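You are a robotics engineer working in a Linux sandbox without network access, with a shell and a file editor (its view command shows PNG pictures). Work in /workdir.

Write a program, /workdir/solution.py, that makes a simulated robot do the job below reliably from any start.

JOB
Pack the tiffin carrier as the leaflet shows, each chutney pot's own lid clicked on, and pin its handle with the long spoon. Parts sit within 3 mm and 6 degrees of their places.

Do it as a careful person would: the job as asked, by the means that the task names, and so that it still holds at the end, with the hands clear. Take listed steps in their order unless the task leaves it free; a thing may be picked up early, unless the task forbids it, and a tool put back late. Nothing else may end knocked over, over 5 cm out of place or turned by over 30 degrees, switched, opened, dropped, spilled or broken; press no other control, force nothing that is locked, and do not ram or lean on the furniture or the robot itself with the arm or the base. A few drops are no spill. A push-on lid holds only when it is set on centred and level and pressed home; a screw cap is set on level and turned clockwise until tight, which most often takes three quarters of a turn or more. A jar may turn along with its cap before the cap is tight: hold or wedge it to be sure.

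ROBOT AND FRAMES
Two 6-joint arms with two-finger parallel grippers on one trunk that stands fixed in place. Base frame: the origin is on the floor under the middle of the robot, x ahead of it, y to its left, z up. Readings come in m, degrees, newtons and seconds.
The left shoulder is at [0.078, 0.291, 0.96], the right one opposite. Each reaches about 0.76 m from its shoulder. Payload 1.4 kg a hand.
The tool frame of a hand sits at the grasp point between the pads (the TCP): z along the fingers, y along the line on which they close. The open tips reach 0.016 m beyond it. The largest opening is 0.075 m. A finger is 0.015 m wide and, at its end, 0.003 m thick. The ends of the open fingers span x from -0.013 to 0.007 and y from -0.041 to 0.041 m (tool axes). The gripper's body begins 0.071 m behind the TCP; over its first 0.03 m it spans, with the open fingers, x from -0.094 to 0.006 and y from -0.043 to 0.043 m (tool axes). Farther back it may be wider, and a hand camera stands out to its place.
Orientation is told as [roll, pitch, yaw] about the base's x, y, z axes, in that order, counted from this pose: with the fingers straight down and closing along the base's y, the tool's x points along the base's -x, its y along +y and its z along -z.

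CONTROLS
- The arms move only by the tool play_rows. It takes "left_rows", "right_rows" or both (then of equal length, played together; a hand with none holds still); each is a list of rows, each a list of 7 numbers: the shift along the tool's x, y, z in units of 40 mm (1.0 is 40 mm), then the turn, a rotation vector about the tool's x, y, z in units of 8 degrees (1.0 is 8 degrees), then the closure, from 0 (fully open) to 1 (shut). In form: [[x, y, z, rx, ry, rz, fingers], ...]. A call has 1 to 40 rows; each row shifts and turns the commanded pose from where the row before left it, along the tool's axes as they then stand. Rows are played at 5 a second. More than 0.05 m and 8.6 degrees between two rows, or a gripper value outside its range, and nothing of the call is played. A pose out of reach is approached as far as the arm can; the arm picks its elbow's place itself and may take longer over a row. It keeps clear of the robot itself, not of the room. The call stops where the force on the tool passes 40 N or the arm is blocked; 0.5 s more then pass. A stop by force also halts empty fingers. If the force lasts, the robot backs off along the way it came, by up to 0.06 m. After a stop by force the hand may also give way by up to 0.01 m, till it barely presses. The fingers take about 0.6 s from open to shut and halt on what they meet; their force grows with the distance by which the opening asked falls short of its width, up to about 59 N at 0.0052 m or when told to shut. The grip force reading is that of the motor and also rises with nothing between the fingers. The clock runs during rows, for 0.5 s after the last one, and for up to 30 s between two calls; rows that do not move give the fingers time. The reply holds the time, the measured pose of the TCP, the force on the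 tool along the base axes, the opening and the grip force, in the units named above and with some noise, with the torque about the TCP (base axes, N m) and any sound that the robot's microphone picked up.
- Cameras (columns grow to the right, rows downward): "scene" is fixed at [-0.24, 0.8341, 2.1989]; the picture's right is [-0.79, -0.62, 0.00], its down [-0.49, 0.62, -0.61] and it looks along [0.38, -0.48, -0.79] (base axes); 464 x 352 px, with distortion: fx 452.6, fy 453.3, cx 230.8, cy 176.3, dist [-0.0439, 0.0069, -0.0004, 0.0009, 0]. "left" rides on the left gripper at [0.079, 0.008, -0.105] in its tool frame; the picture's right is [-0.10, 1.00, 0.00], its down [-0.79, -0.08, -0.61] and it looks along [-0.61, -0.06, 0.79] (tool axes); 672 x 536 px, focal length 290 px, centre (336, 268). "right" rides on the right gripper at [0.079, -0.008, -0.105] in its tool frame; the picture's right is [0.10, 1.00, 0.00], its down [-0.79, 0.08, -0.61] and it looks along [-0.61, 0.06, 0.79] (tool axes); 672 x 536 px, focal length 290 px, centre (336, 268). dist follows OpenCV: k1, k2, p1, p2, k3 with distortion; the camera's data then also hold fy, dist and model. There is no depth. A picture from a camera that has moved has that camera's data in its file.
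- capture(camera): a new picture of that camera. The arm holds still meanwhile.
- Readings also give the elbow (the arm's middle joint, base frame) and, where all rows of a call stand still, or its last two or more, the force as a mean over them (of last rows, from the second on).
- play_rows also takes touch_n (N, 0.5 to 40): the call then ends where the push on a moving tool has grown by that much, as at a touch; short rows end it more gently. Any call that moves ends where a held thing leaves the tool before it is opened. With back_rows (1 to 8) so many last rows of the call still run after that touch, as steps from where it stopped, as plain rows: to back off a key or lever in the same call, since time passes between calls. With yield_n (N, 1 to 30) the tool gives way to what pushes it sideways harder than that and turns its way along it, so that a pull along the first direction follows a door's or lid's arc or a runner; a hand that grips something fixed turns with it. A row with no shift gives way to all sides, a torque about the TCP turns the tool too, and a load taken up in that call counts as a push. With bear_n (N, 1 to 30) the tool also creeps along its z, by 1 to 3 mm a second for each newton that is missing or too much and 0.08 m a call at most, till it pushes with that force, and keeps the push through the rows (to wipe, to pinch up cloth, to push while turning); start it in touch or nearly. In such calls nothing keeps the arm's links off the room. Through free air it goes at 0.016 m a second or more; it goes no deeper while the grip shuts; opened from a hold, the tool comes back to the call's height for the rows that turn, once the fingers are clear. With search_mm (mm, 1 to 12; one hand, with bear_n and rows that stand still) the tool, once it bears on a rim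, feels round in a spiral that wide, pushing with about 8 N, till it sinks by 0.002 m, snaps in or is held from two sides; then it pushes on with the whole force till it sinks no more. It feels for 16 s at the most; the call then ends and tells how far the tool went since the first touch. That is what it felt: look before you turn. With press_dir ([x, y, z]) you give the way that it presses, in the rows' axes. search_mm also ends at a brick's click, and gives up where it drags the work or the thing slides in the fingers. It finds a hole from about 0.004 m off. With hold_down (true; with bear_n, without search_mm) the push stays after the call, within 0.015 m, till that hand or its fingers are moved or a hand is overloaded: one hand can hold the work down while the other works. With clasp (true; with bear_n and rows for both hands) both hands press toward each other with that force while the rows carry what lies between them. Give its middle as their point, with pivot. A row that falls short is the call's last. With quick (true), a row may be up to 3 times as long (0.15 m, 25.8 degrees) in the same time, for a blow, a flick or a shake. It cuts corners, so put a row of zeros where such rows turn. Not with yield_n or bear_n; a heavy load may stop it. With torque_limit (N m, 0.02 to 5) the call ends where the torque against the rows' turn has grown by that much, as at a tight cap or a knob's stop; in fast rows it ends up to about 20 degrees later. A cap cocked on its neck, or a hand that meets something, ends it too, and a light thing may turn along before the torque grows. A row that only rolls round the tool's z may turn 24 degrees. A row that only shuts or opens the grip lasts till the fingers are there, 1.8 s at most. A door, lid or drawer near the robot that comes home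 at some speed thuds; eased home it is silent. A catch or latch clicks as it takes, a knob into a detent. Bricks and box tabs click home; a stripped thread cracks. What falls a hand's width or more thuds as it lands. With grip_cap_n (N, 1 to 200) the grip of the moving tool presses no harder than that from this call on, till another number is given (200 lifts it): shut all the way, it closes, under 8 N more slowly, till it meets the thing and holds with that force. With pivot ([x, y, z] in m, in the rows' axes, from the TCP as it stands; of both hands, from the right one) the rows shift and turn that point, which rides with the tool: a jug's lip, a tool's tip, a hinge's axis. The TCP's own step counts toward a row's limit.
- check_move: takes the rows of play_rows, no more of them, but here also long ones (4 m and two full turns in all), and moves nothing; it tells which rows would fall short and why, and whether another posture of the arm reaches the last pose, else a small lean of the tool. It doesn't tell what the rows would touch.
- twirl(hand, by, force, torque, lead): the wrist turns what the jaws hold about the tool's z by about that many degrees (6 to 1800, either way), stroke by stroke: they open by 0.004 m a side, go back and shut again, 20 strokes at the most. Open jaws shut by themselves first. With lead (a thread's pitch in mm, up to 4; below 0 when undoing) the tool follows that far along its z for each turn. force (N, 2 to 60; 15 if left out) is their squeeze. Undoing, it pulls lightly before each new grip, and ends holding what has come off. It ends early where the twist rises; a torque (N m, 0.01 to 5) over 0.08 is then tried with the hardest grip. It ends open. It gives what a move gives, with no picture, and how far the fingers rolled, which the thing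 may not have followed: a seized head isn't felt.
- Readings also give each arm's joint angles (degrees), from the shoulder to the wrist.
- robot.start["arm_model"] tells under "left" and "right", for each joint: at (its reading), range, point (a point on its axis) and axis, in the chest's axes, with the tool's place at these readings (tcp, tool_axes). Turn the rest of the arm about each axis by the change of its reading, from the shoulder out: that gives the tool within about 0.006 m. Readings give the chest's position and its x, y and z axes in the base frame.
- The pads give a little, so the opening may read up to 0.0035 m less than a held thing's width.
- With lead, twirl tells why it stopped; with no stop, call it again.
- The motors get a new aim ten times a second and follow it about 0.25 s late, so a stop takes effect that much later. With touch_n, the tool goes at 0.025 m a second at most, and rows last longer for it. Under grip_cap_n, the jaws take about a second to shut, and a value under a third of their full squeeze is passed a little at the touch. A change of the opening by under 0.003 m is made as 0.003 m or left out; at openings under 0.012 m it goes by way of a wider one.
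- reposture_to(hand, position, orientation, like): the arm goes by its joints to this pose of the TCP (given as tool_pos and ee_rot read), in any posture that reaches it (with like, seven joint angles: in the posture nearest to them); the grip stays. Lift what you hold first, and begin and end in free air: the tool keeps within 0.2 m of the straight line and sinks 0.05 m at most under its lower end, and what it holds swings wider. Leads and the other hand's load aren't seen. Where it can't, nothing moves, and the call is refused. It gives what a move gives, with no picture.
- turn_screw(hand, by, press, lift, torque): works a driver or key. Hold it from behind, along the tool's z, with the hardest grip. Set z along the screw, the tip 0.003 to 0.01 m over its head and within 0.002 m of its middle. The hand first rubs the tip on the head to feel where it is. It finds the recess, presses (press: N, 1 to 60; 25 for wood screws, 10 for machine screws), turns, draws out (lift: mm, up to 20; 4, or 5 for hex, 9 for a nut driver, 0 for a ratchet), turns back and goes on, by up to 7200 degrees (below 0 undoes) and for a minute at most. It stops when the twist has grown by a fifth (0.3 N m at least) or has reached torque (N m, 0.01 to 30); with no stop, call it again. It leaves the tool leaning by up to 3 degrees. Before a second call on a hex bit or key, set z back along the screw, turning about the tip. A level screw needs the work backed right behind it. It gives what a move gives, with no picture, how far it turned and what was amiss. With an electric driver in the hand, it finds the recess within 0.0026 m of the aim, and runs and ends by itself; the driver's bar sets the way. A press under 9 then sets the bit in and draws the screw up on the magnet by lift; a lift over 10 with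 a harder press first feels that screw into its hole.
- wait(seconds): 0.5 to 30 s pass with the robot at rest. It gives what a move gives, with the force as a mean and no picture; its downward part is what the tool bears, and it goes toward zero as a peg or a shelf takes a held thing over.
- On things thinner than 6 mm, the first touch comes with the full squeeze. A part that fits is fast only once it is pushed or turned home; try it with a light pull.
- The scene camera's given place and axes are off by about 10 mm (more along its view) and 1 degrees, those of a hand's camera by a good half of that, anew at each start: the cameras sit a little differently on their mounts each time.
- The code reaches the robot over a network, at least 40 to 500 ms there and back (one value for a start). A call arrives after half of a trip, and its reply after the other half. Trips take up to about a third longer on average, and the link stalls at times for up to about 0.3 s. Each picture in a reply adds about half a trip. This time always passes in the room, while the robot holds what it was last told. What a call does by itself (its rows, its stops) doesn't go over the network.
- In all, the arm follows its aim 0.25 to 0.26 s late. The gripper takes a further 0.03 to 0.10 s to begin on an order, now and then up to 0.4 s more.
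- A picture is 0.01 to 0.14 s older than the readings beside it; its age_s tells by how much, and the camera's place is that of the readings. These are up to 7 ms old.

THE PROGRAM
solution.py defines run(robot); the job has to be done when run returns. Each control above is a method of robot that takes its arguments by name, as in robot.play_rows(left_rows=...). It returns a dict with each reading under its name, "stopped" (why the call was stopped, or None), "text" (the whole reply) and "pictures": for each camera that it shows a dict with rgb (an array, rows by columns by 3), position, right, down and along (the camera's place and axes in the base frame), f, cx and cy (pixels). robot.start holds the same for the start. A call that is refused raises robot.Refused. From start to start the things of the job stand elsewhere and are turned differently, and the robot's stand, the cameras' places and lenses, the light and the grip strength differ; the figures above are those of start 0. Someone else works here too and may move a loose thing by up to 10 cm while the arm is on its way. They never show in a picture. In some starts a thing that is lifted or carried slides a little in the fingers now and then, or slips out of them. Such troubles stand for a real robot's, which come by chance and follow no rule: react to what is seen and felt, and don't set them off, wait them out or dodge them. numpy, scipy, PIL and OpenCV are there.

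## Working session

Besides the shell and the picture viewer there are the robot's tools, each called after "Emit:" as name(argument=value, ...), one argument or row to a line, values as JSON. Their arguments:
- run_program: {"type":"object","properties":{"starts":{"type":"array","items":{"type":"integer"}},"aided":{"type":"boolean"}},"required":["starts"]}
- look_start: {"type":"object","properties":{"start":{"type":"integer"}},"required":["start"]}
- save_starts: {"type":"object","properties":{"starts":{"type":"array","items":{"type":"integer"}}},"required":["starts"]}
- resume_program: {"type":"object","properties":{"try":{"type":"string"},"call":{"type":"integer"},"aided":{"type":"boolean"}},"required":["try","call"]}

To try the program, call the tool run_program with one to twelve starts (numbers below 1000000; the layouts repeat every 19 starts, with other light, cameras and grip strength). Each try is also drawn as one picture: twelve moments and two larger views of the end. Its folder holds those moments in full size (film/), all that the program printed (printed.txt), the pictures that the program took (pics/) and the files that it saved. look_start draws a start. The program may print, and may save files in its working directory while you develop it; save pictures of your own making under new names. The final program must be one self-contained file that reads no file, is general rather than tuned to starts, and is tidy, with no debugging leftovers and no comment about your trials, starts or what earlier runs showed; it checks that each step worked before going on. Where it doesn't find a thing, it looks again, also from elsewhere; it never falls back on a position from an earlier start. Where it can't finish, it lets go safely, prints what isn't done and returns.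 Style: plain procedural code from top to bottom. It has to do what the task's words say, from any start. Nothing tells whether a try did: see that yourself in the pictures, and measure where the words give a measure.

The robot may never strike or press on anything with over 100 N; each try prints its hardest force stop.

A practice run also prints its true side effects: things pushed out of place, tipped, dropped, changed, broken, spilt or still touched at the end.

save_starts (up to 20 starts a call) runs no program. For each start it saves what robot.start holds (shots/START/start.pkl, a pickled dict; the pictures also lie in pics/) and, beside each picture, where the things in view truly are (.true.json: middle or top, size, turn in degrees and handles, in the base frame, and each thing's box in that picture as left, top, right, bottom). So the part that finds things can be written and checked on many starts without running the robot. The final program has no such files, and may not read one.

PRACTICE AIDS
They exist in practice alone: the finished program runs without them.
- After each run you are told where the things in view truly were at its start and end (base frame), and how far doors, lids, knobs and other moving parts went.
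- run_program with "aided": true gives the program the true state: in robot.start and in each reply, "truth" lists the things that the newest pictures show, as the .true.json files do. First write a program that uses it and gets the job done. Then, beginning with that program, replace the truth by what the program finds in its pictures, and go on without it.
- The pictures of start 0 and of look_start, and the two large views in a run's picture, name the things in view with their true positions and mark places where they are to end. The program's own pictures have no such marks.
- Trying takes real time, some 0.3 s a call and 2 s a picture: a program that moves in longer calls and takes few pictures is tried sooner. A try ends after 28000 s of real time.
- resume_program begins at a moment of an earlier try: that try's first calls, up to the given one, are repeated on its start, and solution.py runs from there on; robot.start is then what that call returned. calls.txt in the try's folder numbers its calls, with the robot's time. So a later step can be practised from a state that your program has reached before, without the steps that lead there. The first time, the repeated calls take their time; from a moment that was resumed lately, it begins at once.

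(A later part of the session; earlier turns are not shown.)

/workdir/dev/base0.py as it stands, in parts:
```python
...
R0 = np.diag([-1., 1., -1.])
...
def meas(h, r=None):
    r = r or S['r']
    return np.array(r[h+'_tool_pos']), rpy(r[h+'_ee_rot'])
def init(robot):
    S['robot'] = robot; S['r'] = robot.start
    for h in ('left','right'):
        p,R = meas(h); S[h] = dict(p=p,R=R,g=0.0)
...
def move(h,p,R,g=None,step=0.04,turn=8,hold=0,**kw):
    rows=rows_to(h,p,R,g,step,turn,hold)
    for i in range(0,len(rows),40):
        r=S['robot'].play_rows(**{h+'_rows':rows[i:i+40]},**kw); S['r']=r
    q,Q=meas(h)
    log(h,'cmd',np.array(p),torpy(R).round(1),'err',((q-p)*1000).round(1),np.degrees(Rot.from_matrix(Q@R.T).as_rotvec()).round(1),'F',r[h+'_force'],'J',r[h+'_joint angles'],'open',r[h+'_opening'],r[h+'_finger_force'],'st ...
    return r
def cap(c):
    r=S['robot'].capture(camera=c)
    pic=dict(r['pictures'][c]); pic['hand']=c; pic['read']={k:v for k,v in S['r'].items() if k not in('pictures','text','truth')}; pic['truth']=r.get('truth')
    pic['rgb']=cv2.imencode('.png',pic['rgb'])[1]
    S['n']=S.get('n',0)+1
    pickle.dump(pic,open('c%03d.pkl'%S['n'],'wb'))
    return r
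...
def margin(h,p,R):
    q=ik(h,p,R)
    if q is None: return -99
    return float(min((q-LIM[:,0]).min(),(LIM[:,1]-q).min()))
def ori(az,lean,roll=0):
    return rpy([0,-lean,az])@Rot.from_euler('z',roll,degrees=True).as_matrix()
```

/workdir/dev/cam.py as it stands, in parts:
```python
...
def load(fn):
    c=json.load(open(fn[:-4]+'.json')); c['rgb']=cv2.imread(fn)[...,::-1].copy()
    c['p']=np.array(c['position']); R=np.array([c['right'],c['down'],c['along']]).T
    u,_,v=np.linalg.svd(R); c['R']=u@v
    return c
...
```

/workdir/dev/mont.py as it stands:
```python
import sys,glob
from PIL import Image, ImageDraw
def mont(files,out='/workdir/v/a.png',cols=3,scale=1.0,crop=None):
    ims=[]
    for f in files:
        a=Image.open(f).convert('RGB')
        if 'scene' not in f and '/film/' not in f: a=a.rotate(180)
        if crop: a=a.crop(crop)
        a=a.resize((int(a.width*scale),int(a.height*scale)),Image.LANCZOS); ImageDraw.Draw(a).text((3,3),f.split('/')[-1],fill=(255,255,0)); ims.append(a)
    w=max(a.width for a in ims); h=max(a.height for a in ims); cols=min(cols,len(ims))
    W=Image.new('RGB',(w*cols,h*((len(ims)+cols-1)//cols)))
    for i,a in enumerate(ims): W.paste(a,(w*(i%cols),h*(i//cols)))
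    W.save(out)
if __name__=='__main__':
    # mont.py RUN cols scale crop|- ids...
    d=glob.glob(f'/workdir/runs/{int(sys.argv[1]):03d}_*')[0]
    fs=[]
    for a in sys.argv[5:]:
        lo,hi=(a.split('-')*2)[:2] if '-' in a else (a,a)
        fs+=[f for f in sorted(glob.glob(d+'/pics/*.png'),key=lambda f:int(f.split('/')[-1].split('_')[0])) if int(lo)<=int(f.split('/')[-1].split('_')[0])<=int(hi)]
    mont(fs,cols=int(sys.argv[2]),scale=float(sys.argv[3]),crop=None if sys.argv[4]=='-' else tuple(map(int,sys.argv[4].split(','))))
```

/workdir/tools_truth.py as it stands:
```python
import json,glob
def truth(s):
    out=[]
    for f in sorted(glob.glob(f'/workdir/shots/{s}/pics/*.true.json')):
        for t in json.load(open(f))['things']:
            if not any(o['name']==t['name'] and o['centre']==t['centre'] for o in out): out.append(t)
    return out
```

View /workdir/v/leaflet.png

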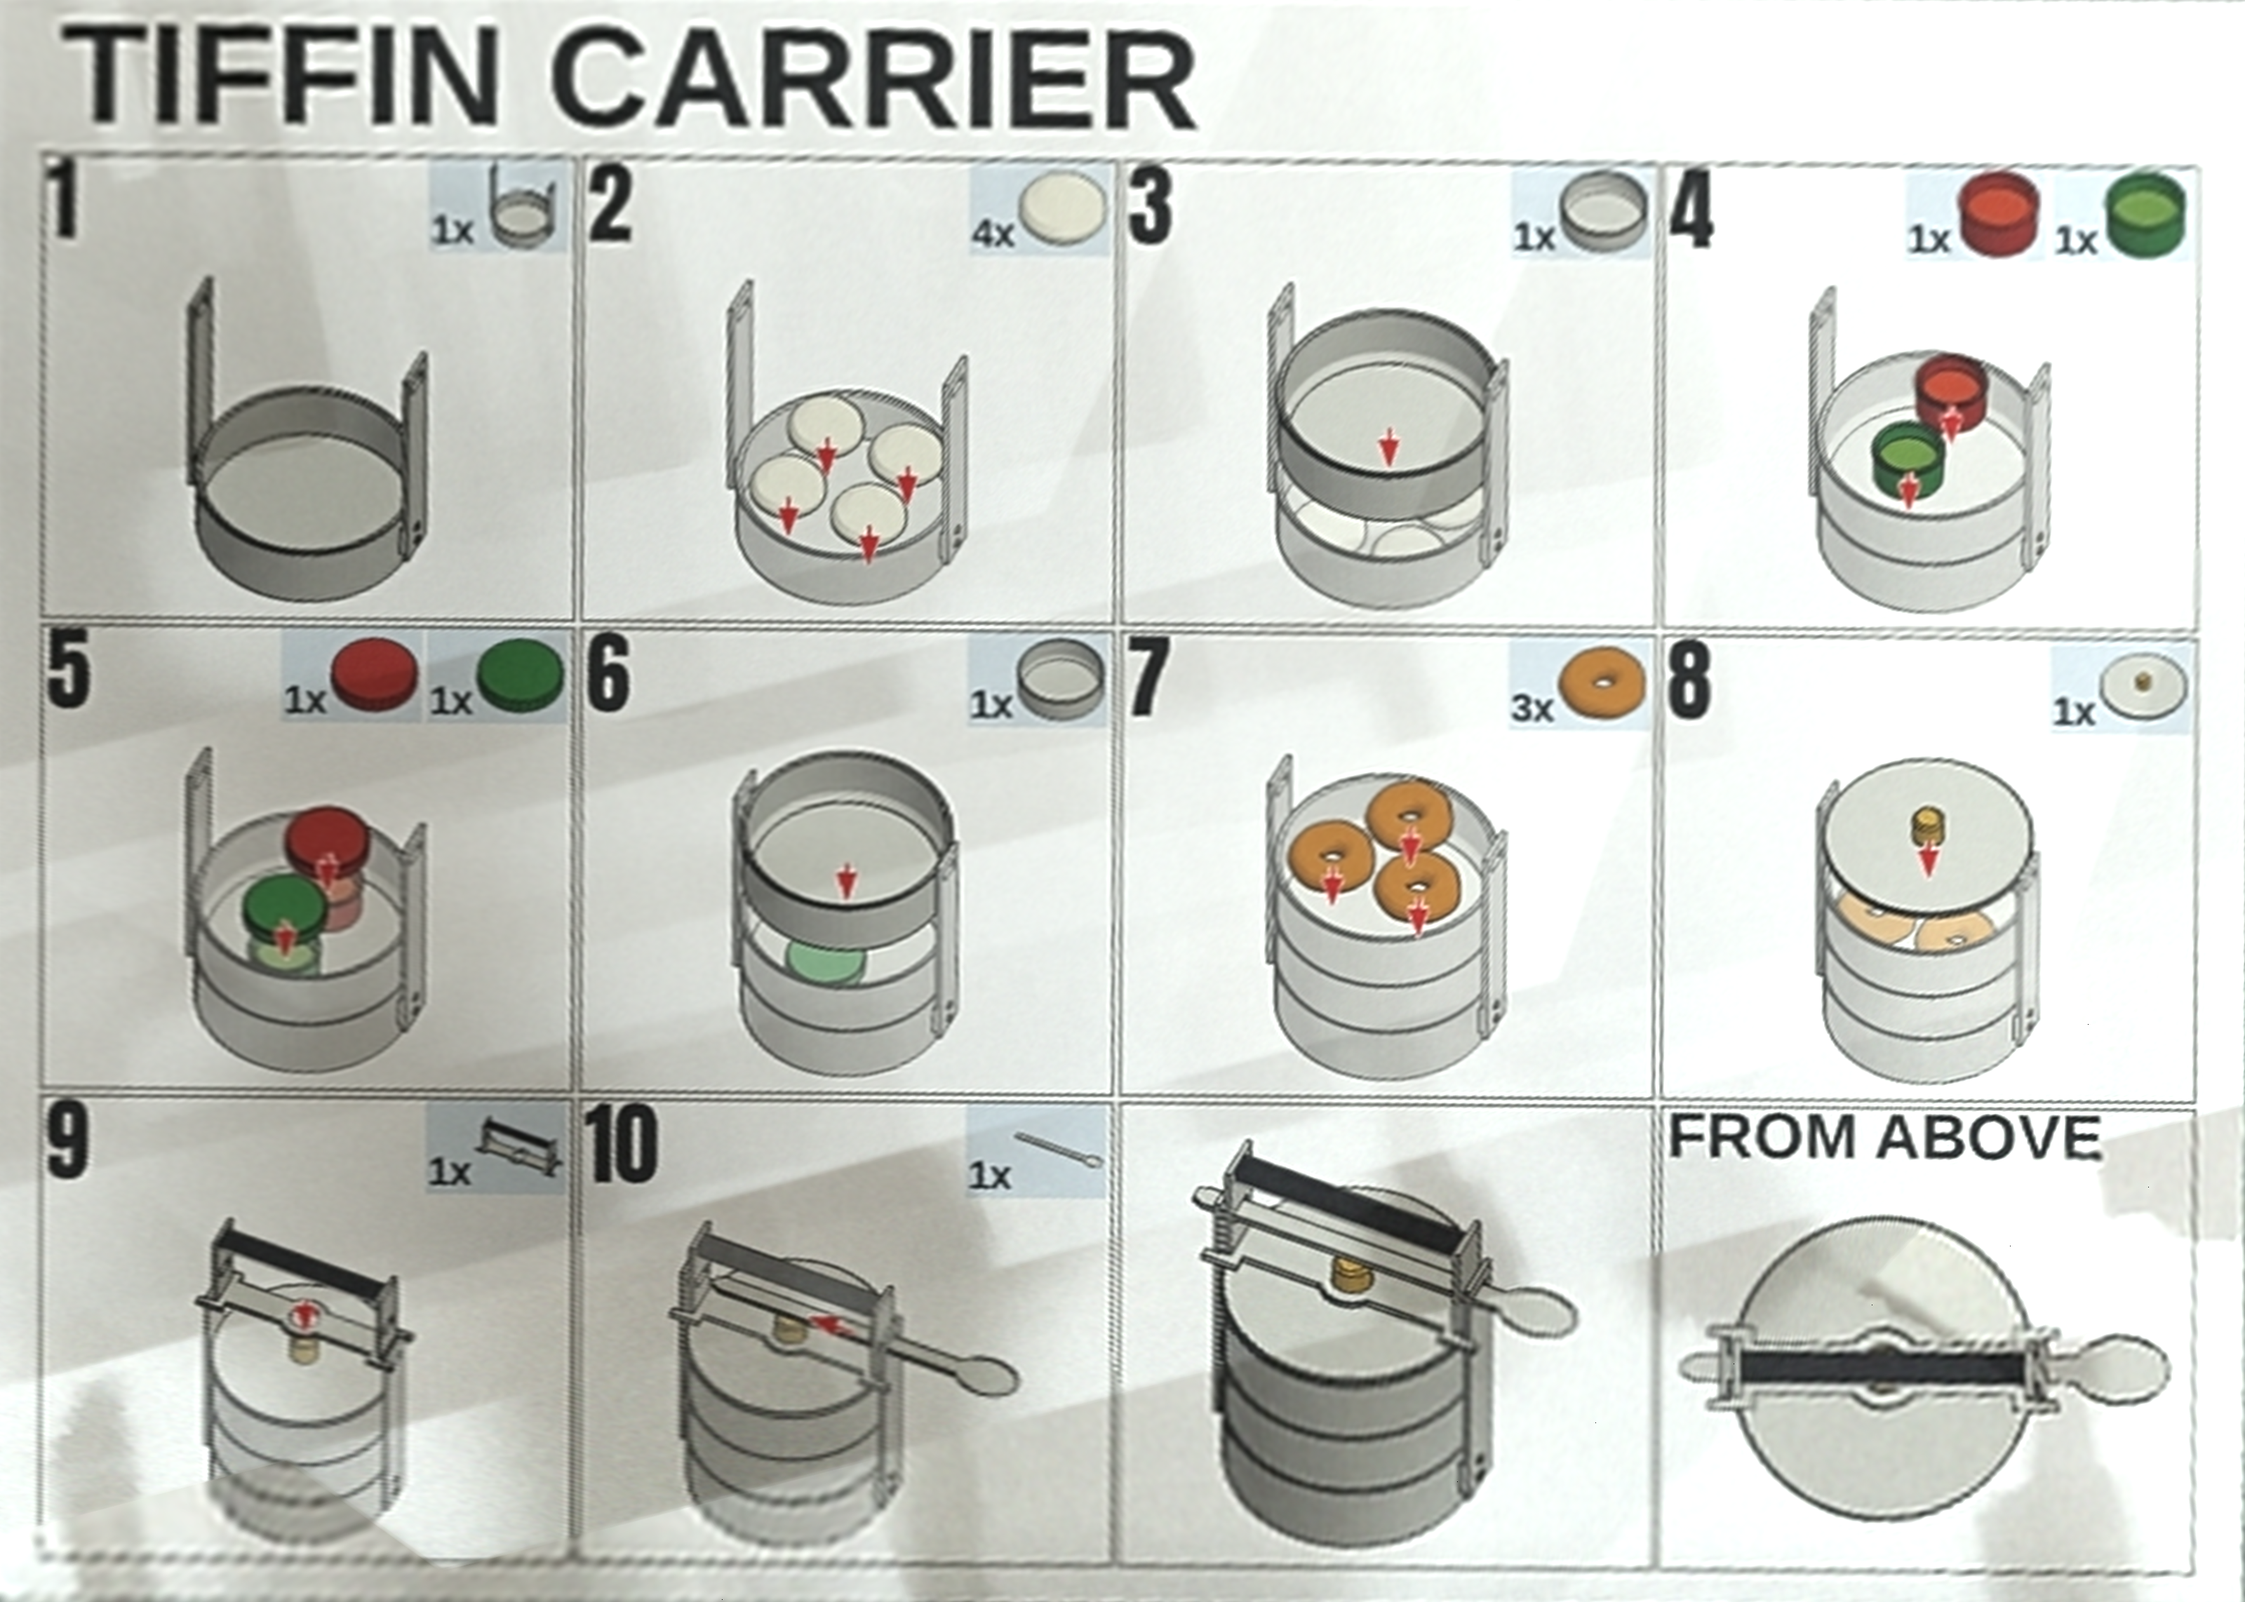

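View /workdir/start0/pics/000_scene.png

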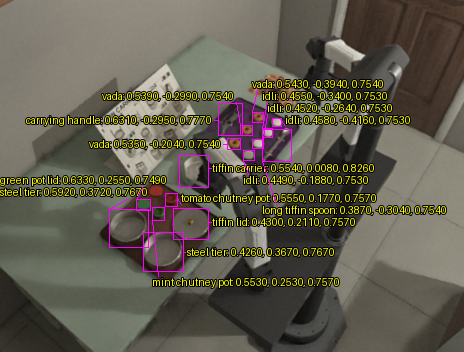

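```bash
cd /workdir; cat dev/e2.py dev/e3.py | head -80; cat runs/005_start1/log.txt | cut -c1-110 | head -70; python3 -c "
from tools_truth import truth
for t in truth(1): print({k:v for k,v in t.items() if k!='box'})"
```

```text
CAM={'left':np.array([0.079,0.008,-0.105]),'right':np.array([0.079,-0.008,-0.105])}
def shot(h,p,az,lean,roll=0,g=None):
    R=ori(az,lean,roll); m=margin(h,p,R)
    if m<1: print('SKIP',h,p,az,lean,m); return
    if S.get('robot'):
        move(h,p,R,g,hold=2); cap(h)
def run(robot):
    if robot: init(robot)
    shot('left',[0.33,0.2,0.95],0,0)
    shot('left',[0.48,0.18,0.90],0,10)
    shot('right',[0.40,-0.36,0.95],0,0)
    shot('right',[0.38,-0.36,0.82],0,0)
    shot('right',[0.36,-0.30,0.79],0,20)
    shot('right',[0.36,-0.42,0.79],0,20)
    shot('right',[0.48,-0.36,0.80],0,20)
    shot('right',[0.52,-0.36,0.82],0,45)
    shot('right',[0.58,-0.36,0.86],0,25)
    shot('right',[0.64,-0.36,0.86],0,35)
    shot('right',[0.58,-0.44,0.87],50,45)
    shot('right',[0.52,-0.30,0.98],50,45)
    shot('right',[0.50,-0.21,0.97],75,50)
    shot('right',[0.50,-0.21,0.93],80,65)
    shot('right',[0.50,-0.21,0.99],60,45)
    shot('right',[0.52,-0.11,0.99],20,30)
    for y in (-0.21,-0.12,-0.03,0.04):
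        shot('right',[0.66,y,1.0],10,60)
        shot('right',[0.70,y,1.01],20,75)
        shot('right',[0.68,y,0.95],15,60)
    shot('right',[0.66,0.0,1.0],10,60)
    shot('right',[0.5,-0.3,1.0],10,60)
    shot('left',[0.52,0.09,0.82],-20,20)
    shot('left',[0.60,0.09,0.82],-20,35)
    shot('left',[0.50,0.09,0.82],-20,55)
    shot('left',[0.45,0.1,0.86],-20,20)
    shot('left',[0.44,0.25,0.84],0,10)
    shot('left',[0.44,0.25,0.84],0,50)
if __name__=='__main__': run(None)
import time
def shot(h,p,az,lean,roll=0,g=None,side=0):
    R=rpy([side,-lean,az])@Rot.from_euler('z',roll,degrees=True).as_matrix(); m=margin(h,p,R)
    if m<3: print('SKIP',h,p,az,lean,m); return
    if S.get('robot'):
        move(h,p,R,g,hold=3); cap(h)
def run(robot):
    t0=time.time()
    if robot: init(robot)
    rng=np.random.default_rng(1)
    # fingers against the floor
    for g in (0,0.33,0.66,0.97,0):
        shot('right',[0.25,-0.36,0.95],0,-10,g=g)
    shot('left',[0.30,0.45,0.97],0,0)
    n=0
    while n<36:
        az=rng.uniform(-60,60); lean=rng.uniform(-15,35); side=rng.uniform(-15,15)
        R=rpy([side,-lean,az]); d=rng.uniform(0.17,0.28)
        v=R@np.array([-0.33,0,0.94]); p=np.array([0.49,-0.28,0.75])+rng.uniform(-0.06,0.06,3)*[1,2,0]-v*d-R@np.array([0.079,0,-0.105])
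        if p[2]<0.835 or p[1]>-0.17 or margin('right',p,R)<12: continue
        n+=1; shot('right',p,az,lean,side=side)
    p=np.array([0.48,-0.28,0.84])
    for d in ([1,0,0],[-1,0,0],[0,1,0],[0,-1,0],[0,0,1],[0,0,-1]):
        if robot: move('right',p+0.02*np.array(d),ori(0,10))
        shot('right',p,0,10)
    for a in ((8,0,0),(-8,0,0),(0,8,0),(0,-8,0),(0,0,8),(0,0,-8)):
        if robot: move('right',p,rpy(np.array(a)+[0,-10,0]))
        shot('right',p,0,10)
    print('real',time.time()-t0)
if __name__=='__main__': run(None)
right cmd [ 0.25 -0.36  0.95] [ 0. 10.  0.] err [ 5.4 -0.7  1.4] [ 0.1 -0.7 -0.3] F [0.3, -0.3, 0.6] J [-13.0,
right cmd [ 0.25 -0.36  0.95] [ 0. 10.  0.] err [ 5.3 -0.6  1.4] [-0.1 -0.6 -0.3] F [0.0, -0.1, 0.6] J [-12.9,
right cmd [ 0.25 -0.36  0.95] [ 0. 10.  0.] err [ 4.8 -0.9  1.3] [-0.  -0.6 -0.3] F [-0.1, 0.6, 0.4] J [-13.0,
right cmd [ 0.25 -0.36  0.95] [ 0. 10.  0.] err [ 4.3 -1.   0.8] [ 0.1 -0.5 -0.3] F [-0.9, 0.2, -0.1] J [-13.1
right cmd [ 0.25 -0.36  0.95] [ 0. 10.  0.] err [ 3.2 -1.1  0.5] [0.1 0.  0.1] F [-0.1, -0.2, -0.1] J [-13.0, 
left cmd [0.3  0.45 0.97] [0. 0. 0.] err [-1.8  0.1 -0.5] [0.3 0.  0. ] F [-0.1, -1.3, 0.9] J [-27.9, 10.3, 0.
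right cmd [ 0.3762 -0.2723  0.8705] [-10.7 -32.5   1.4] err [ 1.6 -0.9  2.3] [ 0.2 -0.3  0. ] F [-1.5, -1.1, 0
right cmd [ 0.4691 -0.2829  0.8747] [-14.2 -12.5 -10.9] err [-0.1 -1.8 -0.6] [ 0.1 -0.3  0.2] F [-1.3, -0.1, 0
right cmd [ 0.4577 -0.3184  0.845 ] [-11.   -7.7 -23.6] err [ 3.3 -2.5  1. ] [-0.1 -0.7  0.1] F [-0.6, 0.0, 1.
right cmd [ 0.4678 -0.2886  0.8955] [ 14.4  -9.3 -26.4] err [-1.   0.4 -2.6] [-0.2  0.6  0.2] F [0.6, 0.4, -0.
right cmd [ 0.4452 -0.4421  0.8424] [ 11.3 -28.1  42.6] err [ 0.7  0.8 -0.5] [-0.1 -0.  -0.1] F [-0.8, -0.1, -
right cmd [ 0.4814 -0.4039  0.8464] [ 11.8  -9.1 -41.9] err [-0.6 -0.7  1.9] [-0.1 -0.5  0.1] F [-0.8, 0.0, -0
right cmd [ 0.4437 -0.2732  0.8576] [ 11.6 -26.3  50.3] err [ 0.9 -2.4 -1.3] [-0.   0.1 -0.8] F [1.1, -0.2, -1
right cmd [ 0.5038 -0.2488  0.8449] [  4.6 -21.3 -14.3] err [-1.6  0.   2.4] [ 0.4 -0.3  0.2] F [-0.6, 0.1, 0.
right cmd [ 0.424  -0.2998  0.8995] [ -9.1 -12.2 -19. ] err [-0.3  1.5 -3.8] [0.3 0.4 0.5] F [0.9, 0.4, 0.0] J
right cmd [ 0.4368 -0.312   0.873 ] [ 10.2 -14.3  -5.3] err [1.1 0.3 3.8] [-0.2 -0.5 -0.4] F [0.9, -0.5, 0.9] 
right cmd [ 0.5094 -0.2732  0.8555] [  7.8 -24.6  33. ] err [ 0.6 -0.2  1.9] [-0.2 -0.3 -0.5] F [-0.7, 0.0, 0.
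right cmd [ 0.4279 -0.3275  0.8967] [-10.5 -11.3  32.3] err [ 2.6 -1.8 -4.4] [ 0.4 -0.1  0.1] F [0.8, -0.7, 0.
right cmd [ 0.4619 -0.3333  0.855 ] [  5.8 -16.3  57. ] err [-0.5  1.3  0.7] [-0.2 -0.5 -0.3] F [-1.4, 0.4, 0.
right cmd [ 0.4929 -0.4065  0.8374] [  3.9 -25.3  12.7] err [ 1.4  1.8 -1.8] [0.5 0.1 0.2] F [-0.1, -0.7, -0.3
right cmd [ 0.4152 -0.2377  0.853 ] [  7.  -28.1  12.6] err [-0.5 -1.1 -3.6] [0.2 0.5 0. ] F [0.5, 0.5, 0.1] J
right cmd [ 0.4422 -0.1944  0.86  ] [  1.2 -33.1 -51. ] err [0.1 1.  0.4] [ 0.4 -0.1  0.3] F [-0.8, -0.2, 0.0]
right cmd [ 0.4973 -0.2775  0.8962] [13.7 -7.6  4.4] err [1.  0.4 1.7] [-0.1 -0.6 -0.4] F [-0.6, 0.3, 0.1] J [
right cmd [ 0.4456 -0.2202  0.8352] [-11.5  13.9  52.7] err [-0.3  0.8  1.8] [ 0.4  0.1 -0.3] F [-1.3, -0.3, 0
right cmd [ 0.4128 -0.3603  0.8409] [-10.3 -19.3  -8.5] err [-0.3  0.8 -1.5] [-0.3  0.4  0.4] F [0.8, 0.1, 0.2
right cmd [ 0.4286 -0.2188  0.8365] [ 11.5  -8.2 -10.2] err [ 0.6 -1.3  1.3] [-0.2 -0.4  0. ] F [-0.7, -0.9, -
right cmd [ 0.4632 -0.3671  0.8951] [-12.5  -5.9  44.9] err [-0.1 -0.3 -2.2] [0.3 0.5 0. ] F [-0.4, 0.3, -0.6]
right cmd [ 0.3635 -0.3726  0.8595] [ -4.5 -32.3  17.5] err [ 0.2 -0.8 -1.9] [-0.1  0.2  0.4] F [0.9, -0.2, 0.
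right cmd [ 0.4559 -0.3333  0.8881] [  2.3   1.4 -50.4] err [ 0.1 -1.1  0.6] [-0.2 -0.1  0.2] F [-0.7, 0.1, 0.
right cmd [ 0.4839 -0.3437  0.8538] [  0.7  -9.7 -30.8] err [ 1.2 -0.9  2.4] [ 0.1 -0.1 -0.3] F [-0.1, 0.2, 1.
right cmd [ 0.3978 -0.1765  0.8835] [-13.9  -9.9  14.8] err [ 2.5  1.5 -3. ] [ 0.4  0.  -0.3] F [-0.3, -0.2, -
right cmd [ 0.4535 -0.256   0.8461] [-10.2 -18.2  50.9] err [-0.6 -0.3 -0.2] [-0.4 -0.2 -0.2] F [-0.4, 1.1, 0.
right cmd [ 0.4899 -0.3582  0.86  ] [-4.4  4.8 21.1] err [ 2.3  0.4 -0.3] [-0.  -0.4  0.3] F [-1.6, -0.4, -0.4
right cmd [ 0.4509 -0.185   0.8808] [ -4.3 -26.7  23. ] err [-0.9 -2.5 -2.2] [-0.1  0.4  0.4] F [0.4, -0.7, -0
right cmd [ 0.3935 -0.228   0.8494] [ 13.9 -32.4 -25.6] err [-0.2  0.8 -1.4] [-0.2  0.6  0.6] F [0.4, -0.1, 0.
right cmd [ 0.5401 -0.3514  0.8411] [ -3.  -12.1 -21.3] err [1.5 2.2 2.2] [ 0.1 -0.6 -0.1] F [-1.5, -0.5, -0.3
right cmd [ 0.4479 -0.2784  0.8766] [-2.5 -7.  21.8] err [ 1.  -0.8 -1.2] [-0.3  0.3 -0.4] F [0.4, 0.0, 0.2] J
right cmd [ 0.4612 -0.2778  0.8721] [-11.1 -13.7   6.7] err [-0.2 -1.  -2.2] [0.  0.3 0.1] F [0.9, -0.5, -0.7]
right cmd [ 0.4311 -0.1993  0.8976] [-10.    4.   42.7] err [-1.8  1.2  1.4] [ 0.  -0.2 -0.6] F [-1.3, -1.2, 0
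right cmd [ 0.4872 -0.1715  0.8552] [ -7.1 -33.1 -25.5] err [-1.1  0.2  0.6] [-0.1  0.1  0.1] F [-0.9, 0.3, 0.
right cmd [ 0.4748 -0.1968  0.8575] [ -6.9 -25.3  26.8] err [ 0.6  2.1 -1.5] [-0.2  0.1 -0.1] F [0.5, 0.8, 0.5
right cmd [ 0.4024 -0.3428  0.8423] [  5.3 -24.6 -43.7] err [ 0.4  1.4 -1.8] [-0.1  0.4  0.6] F [0.6, 0.5, 0.7
right cmd [ 0.5  -0.28  0.84] [  0. -10.   0.] err [1.1 0.3 1.4] [-0.4 -0.2 -0.5] F [-3.5, 0.2, -0.5] J [2.7, 
right cmd [ 0.48 -0.28  0.84] [  0. -10.   0.] err [-0.6 -0.3 -5. ] [-0.5  0.9 -0.4] F [1.8, 0.1, 0.2] J [2.8,
right cmd [ 0.46 -0.28  0.84] [  0. -10.   0.] err [ 0.2  0.5 -3.3] [-0.5  0.6 -0.1] F [3.4, -0.2, -0.5] J [3.
right cmd [ 0.48 -0.28  0.84] [  0. -10.   0.] err [1.2 1.5 1. ] [-0.5 -0.4 -0.1] F [-1.0, 0.1, 0.4] J [3.0, 3
right cmd [ 0.48 -0.26  0.84] [  0. -10.   0.] err [ 0.8  1.2 -0.4] [-0.2 -0.2  0.1] F [-0.8, -0.3, 0.2] J [5.
right cmd [ 0.48 -0.28  0.84] [  0. -10.   0.] err [1.8 2.2 0.2] [-0.4 -0.2 -0.2] F [-0.4, 0.0, -0.2] J [3.1, 
right cmd [ 0.48 -0.3   0.84] [  0. -10.   0.] err [-0.2  2.4 -1.3] [-0.5  0.3 -0.2] F [2.1, 0.6, 0.3] J [0.5,
right cmd [ 0.48 -0.28  0.84] [  0. -10.   0.] err [-2.1  1.3 -1.9] [-0.2  0.4  0.1] F [0.9, -0.1, -0.2] J [2.
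right cmd [ 0.48 -0.28  0.86] [  0. -10.   0.] err [-2.7  0.  -3.7] [-0.2  0.5 -0. ] F [-1.5, -0.3, -0.4] J [2
right cmd [ 0.48 -0.28  0.84] [  0. -10.   0.] err [ 1.1 -0.1  5. ] [-0.2 -0.4 -0.1] F [0.5, 0.1, 0.0] J [2.7,
right cmd [ 0.48 -0.28  0.82] [  0. -10.   0.] err [-0.9  1.   3. ] [-0.2 -0.   0.1] F [0.6, -1.0, -0.3] J [2.
right cmd [ 0.48 -0.28  0.84] [  0. -10.   0.] err [-3.6  0.9 -4.8] [-0.3  0.8  0. ] F [-0.6, -0.3, -0.1] J [2
right cmd [ 0.48 -0.28  0.84] [  8. -10.  -0.] err [-2.1  1.9 -2.9] [-0.3  0.4 -0.2] F [-2.0, 0.6, -0.4] J [-0
right cmd [ 0.48 -0.28  0.84] [  0. -10.   0.] err [-2.8 -0.1 -2.9] [-0.   0.5  0.1] F [0.5, 0.0, 0.9] J [2.6,
right cmd [ 0.48 -0.28  0.84] [ -8. -10.   0.] err [0.8 0.8 2.4] [ 0.1 -0.5  0.1] F [2.5, -0.2, -0.5] J [5.7, 
right cmd [ 0.48 -0.28  0.84] [  0. -10.   0.] err [-1.2  1.4 -2.4] [-0.2  0.3 -0. ] F [0.5, 0.9, -0.4] J [2.9
right cmd [ 0.48 -0.28  0.84] [ 0. -2.  0.] err [-1.1  1.3  1.6] [-0.3 -0.4 -0. ] F [-3.0, -0.5, 0.6] J [2.8, 
right cmd [ 0.48 -0.28  0.84] [  0. -10.   0.] err [-0.8  0.7 -1.8] [-0.1  0.4  0.1] F [0.8, -0.4, -0.2] J [2.
right cmd [ 0.48 -0.28  0.84] [  0. -18.   0.] err [-0.4  0.5 -0.4] [-0.1  0.6  0.1] F [0.2, 0.3, 1.5] J [2.9,
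right cmd [ 0.48 -0.28  0.84] [  0. -10.   0.] err [-0.3  0.1  1.4] [-0.1 -0.4 -0. ] F [-1.0, 0.0, -0.4] J [2.
right cmd [ 0.48 -0.28  0.84] [ -0. -10.   8.] err [ 0.5 -0.2  1.4] [-0.1 -0.  -0.4] F [-2.8, 0.6, 0.1] J [2.9
right cmd [ 0.48 -0.28  0.84] [  0. -10.   0.] err [0.8 1.3 1. ] [ 0.1 -0.2  0.4] F [0.9, 0.0, 0.5] J [2.8, 38
right cmd [ 0.48 -0.28  0.84] [  0. -10.  -8.] err [0.1 2.4 0.5] [0.1 0.1 0.4] F [-2.3, 0.3, -0.3] J [2.6, 38.
right cmd [ 0.48 -0.28  0.84] [  0. -10.   0.] err [0.9 0.6 0.6] [-0.2 -0.2 -0.1] F [-0.5, 0.5, -0.5] J [2.8, 
{'name': 'tiffin carrier', 'centre': [0.532, -0.016, 0.826], 'size': [0.146, 0.136, 0.173], 'yaw': -95.0, 'tilt': 0, 'foot_top_z': [0.74, 0.913]}
{'name': 'idli', 'centre': [0.452, -0.166, 0.753], 'size': [0.046, 0.046, 0.019], 'yaw': -90.0, 'tilt': 0, 'foot_top_z': [0.744, 0.763]}
{'name': 'idli', 'centre': [0.452, -0.242, 0.753], 'size': [0.046, 0.046, 0.019], 'yaw': -90.0, 'tilt': 0, 'foot_top_z': [0.744, 0.763]}
{'name': 'idli', 'centre': [0.452, -0.318, 0.753], 'size': [0.046, 0.046, 0.019], 'yaw': -90.0, 'tilt': 0, 'foot_top_z': [0.744, 0.763]}
{'name': 'idli', 'centre': [0.452, -0.394, 0.753], 'size': [0.046, 0.046, 0.019], 'yaw': -90.0, 'tilt': 0, 'foot_top_z': [0.744, 0.763]}
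{'name': 'steel tier', 'centre': [0.421, 0.347, 0.767], 'size': [0.136, 0.136, 0.046], 'yaw': -90.0, 'tilt': 0, 'foot_top_z': [0.744, 0.79]}
{'name': 'steel tier', 'centre': [0.587, 0.346, 0.767], 'size': [0.136, 0.136, 0.046], 'yaw': -90.0, 'tilt': 0, 'foot_top_z': [0.744, 0.79]}
{'name': 'mint chutney pot', 'centre': [0.545, 0.228, 0.757], 'size': [0.044, 0.044, 0.026], 'yaw': -90.0, 'tilt': 0, 'foot_top_z': [0.744, 0.77]}
{'name': 'tomato chutney pot', 'centre': [0.544, 0.152, 0.757], 'size': [0.044, 0.044, 0.026], 'yaw': -90.0, 'tilt': 0, 'foot_top_z': [0.744, 0.77]}
{'name': 'vada', 'centre': [0.538, -0.185, 0.754], 'size': [0.052, 0.052, 0.02], 'yaw': -90.0, 'tilt': 0, 'foot_top_z': [0.744, 0.764]}
{'name': 'vada', 'centre': [0.538, -0.28, 0.754], 'size': [0.052, 0.052, 0.02], 'yaw': -90.0, 'tilt': 0, 'foot_top_z': [0.744, 0.764]}
{'name': 'vada', 'centre': [0.538, -0.375, 0.754], 'size': [0.052, 0.052, 0.02], 'yaw': -90.0, 'tilt': 0, 'foot_top_z': [0.744, 0.764]}
{'name': 'tiffin lid', 'centre': [0.42, 0.191, 0.757], 'size': [0.136, 0.136, 0.027], 'yaw': -90.0, 'tilt': 0, 'foot_top_z': [0.744, 0.771]}
{'name': 'carrying handle', 'centre': [0.63, -0.28, 0.777], 'size': [0.156, 0.037, 0.066], 'yaw': -90.0, 'tilt': 0, 'foot_top_z': [0.744, 0.81]}
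{'name': 'long tiffin spoon', 'centre': [0.385, -0.279, 0.754], 'size': [0.218, 0.031, 0.007], 'yaw': -90.0, 'tilt': 0, 'foot_top_z': [0.751, 0.757]}
{'name': 'green pot lid', 'centre': [0.625, 0.228, 0.749], 'size': [0.052, 0.052, 0.01], 'yaw': -90.0, 'tilt': 0, 'foot_top_z': [0.744, 0.753]}
```

```bash
cd /workdir; ls runs/005_start1/pics | tr '\n' ' '; ls runs/004_start15/pics | tr '\n' ' '; ls runs/003_start0/pics | tr '\n' ' '; ls runs/008_start13/pics | tr '\n' ' '
```

```text
000_left.json 000_left.png 000_right.json 000_right.png 000_scene.json 000_scene.png 002_right.json 002_right.png 004_right.json 004_right.png 007_right.json 007_right.png 009_right.json 009_right.png 012_right.json 012_right.png 014_left.json 014_left.png 017_right.json 017_right.png 019_right.json 019_right.png 021_right.json 021_right.png 024_right.json 024_right.png 027_right.json 027_right.png 029_right.json 029_right.png 032_right.json 032_right.png 034_right.json 034_right.png 037_right.json 037_right.png 039_right.json 039_right.png 042_right.json 042_right.png 044_right.json 044_right.png 047_right.json 047_right.png 049_right.json 049_right.png 052_right.json 052_right.png 054_right.json 054_right.png 057_right.json 057_right.png 059_right.json 059_right.png 062_right.json 062_right.png 064_right.json 064_right.png 067_right.json 067_right.png 069_right.json 069_right.png 072_right.json 072_right.png 074_right.json 074_right.png 077_right.json 077_right.png 079_right.json 079_right.png 082_right.json 082_right.png 084_right.json 084_right.png 087_right.json 087_right.png 089_right.json 089_right.png 092_right.json 092_right.png 094_right.json 094_right.png 096_right.json 096_right.png 099_right.json 099_right.png 101_right.json 101_right.png 104_right.json 104_right.png 107_right.json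 107_right.png 111_right.json 111_right.png 114_right.json 114_right.png 117_right.json 117_right.png 121_right.json 121_right.png 124_right.json 124_right.png 128_right.json 128_right.png 131_right.json 131_right.png 134_right.json 134_right.png 138_right.json 138_right.png 141_right.json 141_right.png 144_right.json 144_right.png 000_left.json 000_left.png 000_right.json 000_right.png 000_scene.json 000_scene.png 002_left.json 002_left.png 004_left.json 004_left.png 007_right.json 007_right.png 009_right.json 009_right.png 011_right.json 011_right.png 014_right.json 014_right.png 016_right.json 016_right.png 018_right.json 018_right.png 021_right.json 021_right.png 023_right.json 023_right.png 025_right.json 025_right.png 028_right.json 028_right.png 030_right.json 030_right.png 032_right.json 032_right.png 035_right.json 035_right.png 037_right.json 037_right.png 039_right.json 039_right.png 042_right.json 042_right.png 044_right.json 044_right.png 046_right.json 046_right.png 048_right.json 048_right.png 051_right.json 051_right.png 053_right.json 053_right.png 055_right.json 055_right.png 058_right.json 058_right.png 060_right.json 060_right.png 062_right.json 062_right.png 065_right.json 065_right.png 067_left.json 067_left.png 069_left.json 069_left.png 072_left.json 072_left.png 074_left.json 074_left.png 076_left.json 076_left.png 079_left.json 079_left.png 000_left.json 000_left.png 000_right.json 000_right.png 000_scene.json 000_scene.png 002_left.json 002_left.png 004_right.json 004_right.png 007_right.json 007_right.png 009_right.json 009_right.png 011_right.json 011_right.png 013_right.json 013_right.png 016_right.json 016_right.png 018_right.json 018_right.png 020_left.json 020_left.png 000_left.json 000_left.png 000_right.json 000_right.png 000_scene.json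 000_scene.png 005_left.json 005_left.png 007_left.json 007_left.png 010_right.json 010_right.png 013_right.json 013_right.png 018_right.json 018_right.png 025_right.json 025_right.png 027_right.json 027_right.png 030_right.json 030_right.png 032_right.json 032_right.png 035_right.json 035_right.png 037_right.json 037_right.png 040_right.json 040_right.png 042_right.json 042_right.png 046_right.json 046_right.png 
```

```bash
cd /workdir; python3 dev/mont.py 4 3 1.0 - 2 4 7 11 16 21 25 30 32 67 74 76; cp v/a.png v/b.png
```

```text
(no output)
```

View /workdir/v/b.png

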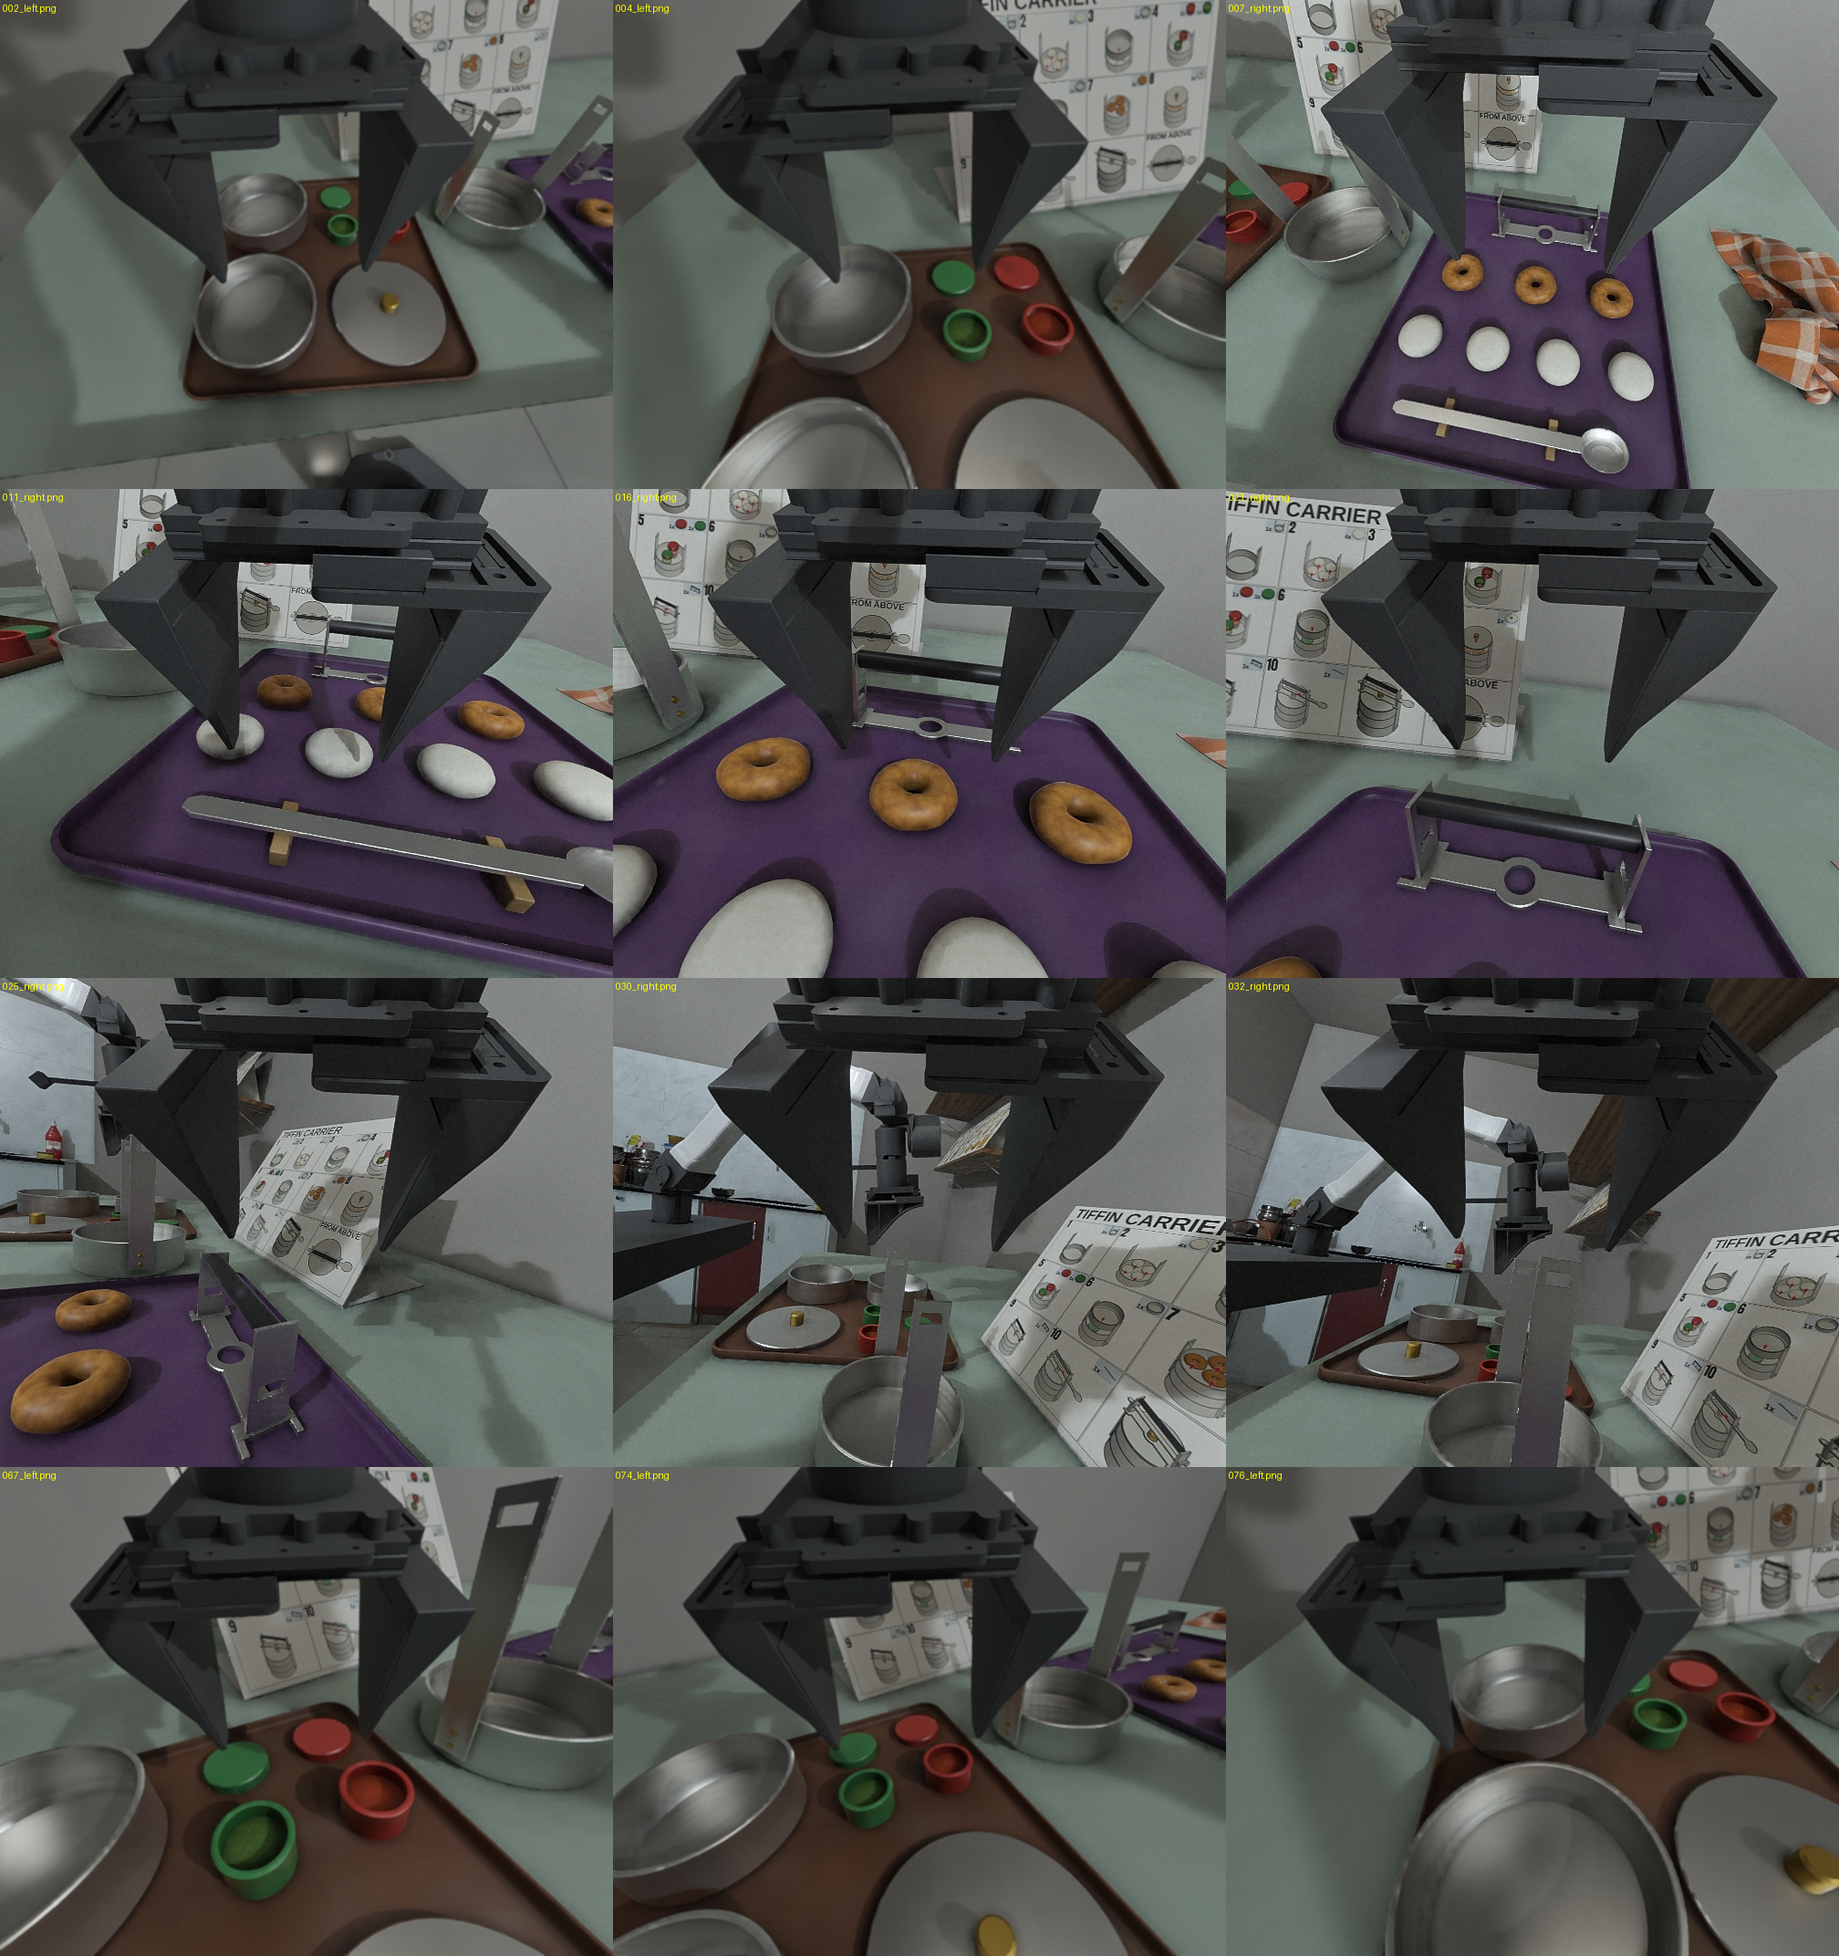

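```bash
cd /workdir; cat > dev/e8.py <<'EOF'
import time
def shot(h,p,az,lean,side=0,g=None):
    R=Rot.from_euler('ZXY',[az,side,-lean],degrees=True).as_matrix()@R0; p=np.array(p,float); m=margin(h,p,R)
    if m<3: print('SKIP',h,p,az,lean,m); return
    move(h,p,R,g,hold=3); return cap(h)
def aim(h,c,d,az,lean,side=0,g=None,v=(-0.3,0,0.95),zmin=0.83):
    R=Rot.from_euler('ZXY',[az,side,-lean],degrees=True).as_matrix()@R0
    p=np.array(c)-R@(np.array(v)*d+[0.079,0,-0.105])
    if p[2]<zmin: p[2]=zmin
    return shot(h,p,az,lean,side,g)
def run(robot):
    init(robot); T={}
    def note(r):
        if r and r.get('truth'):
            tr=r['truth']; tr=tr['things'] if isinstance(tr,dict) else tr
            for t in tr:
                T.setdefault(t['name'],[])
                if t['centre'] not in T[t['name']]: T[t['name']].append(t['centre'])
    note(robot.start)
    note(shot('left',[0.40,0.28,0.96],0,0)); note(shot('right',[0.40,-0.28,0.96],0,0))
    cr=np.mean(T['idli']+T['vada'],0); cl=np.mean(T['steel tier']+T['tiffin lid']+T['mint chutney pot'],0); C=np.array(T['tiffin carrier'][0])
    for h,c,s in (('right',cr,-1),('left',cl,1)):
        aim(h,c,0.27,45*s,5,0,0.33); aim(h,c,0.24,0,35,0,0.66); aim(h,c,0.27,-40*s,20,0,0.97); aim(h,c,0.26,0,-8,15*s,0.0,v=(-0.45,0,0.89))
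        move(h,[0.36,c[1],0.96],ori(0,10))
        aim(h,[C[0],C[1],0.8],0.28,-35*s,25,0,0,zmin=0.94); aim(h,[C[0],C[1],0.8],0.27,0,20,0,0.5,zmin=0.94); aim(h,[C[0],C[1],0.84],0.24,-65*s,40,0,0,zmin=0.95)
        move(h,[0.36,c[1],0.96],ori(0,10))
        if h=='right':
            H=np.array(T['carrying handle'][0]); P=np.array(T['long tiffin spoon'][0])
            aim(h,P,0.17,0,10,zmin=0.80); aim(h,P+[0,-0.08,0],0.15,0,30,zmin=0.80); aim(h,P+[0,0.06,0],0.15,0,-10,zmin=0.80); aim(h,P+[0,-0.06,0],0.17,60,30,zmin=0.80)
            move(h,[0.45,c[1],0.87],ori(0,30))
            aim(h,H,0.19,0,55,zmin=0.83); aim(h,H,0.17,0,25,zmin=0.85); aim(h,H+[0,-0.05,0],0.15,55,45,zmin=0.85); aim(h,H+[0,-0.05,0],0.15,40,35,zmin=0.85); aim(h,H,0.17,-30,35,zmin=0.85)
            move(h,[0.36,-0.4,0.96],ori(0,10))
        else:
            L=np.array(T['tiffin lid'][0]); P=np.array(T['mint chutney pot'][0]); t=np.array(min(T['steel tier']))
            aim(h,L,0.17,0,10,zmin=0.83); aim(h,L,0.2,0,55,zmin=0.83); aim(h,t,0.2,0,55,zmin=0.83); aim(h,t,0.17,0,15,zmin=0.83)
            aim(h,P,0.17,0,15,zmin=0.83); aim(h,P+[0.06,0,0],0.17,0,45,zmin=0.83)
    h='left'; p=np.array([0.42,0.25,0.9]); R=ori(-20,20); move(h,p,R); D=[]
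    for st,n in ((0.05,4),(0.2,1),(0.1,5),(0.5,1),(1.0,1)):
        for d in ([0,1,0],[0,-1,0]):
            for i in range(14):
                p=p+np.array(d)*st*n/1000; r=move(h,p,R,step=st/1000*1.001); D.append((st,n,p,meas(h)[0],r['left_force']))
    pickle.dump(D,open('D.pkl','wb'))
EOF
cat dev/base0.py dev/e8.py > solution.py; python3 -c "
import pickle
c=pickle.load(open('runs/005_start1/c010.pkl','rb')); print(type(c['truth']), str(c['truth'])[:300]); print(c.keys())"
```

```text
<class 'list'> [{'name': 'tiffin carrier', 'centre': [0.532, -0.016, 0.826], 'size': [0.146, 0.136, 0.173], 'yaw': -95.0, 'tilt': 0, 'foot_top_z': [0.74, 0.913]}, {'name': 'idli', 'centre': [0.452, -0.166, 0.753], 'size': [0.046, 0.046, 0.019], 'yaw': -90.0, 'tilt': 0, 'foot_top_z': [0.744, 0.763]}, {'name': 'idli
dict_keys(['position', 'right', 'down', 'along', 'f', 'cx', 'cy', 'age_s', 'rgb', 'hand', 'read', 'truth'])
```

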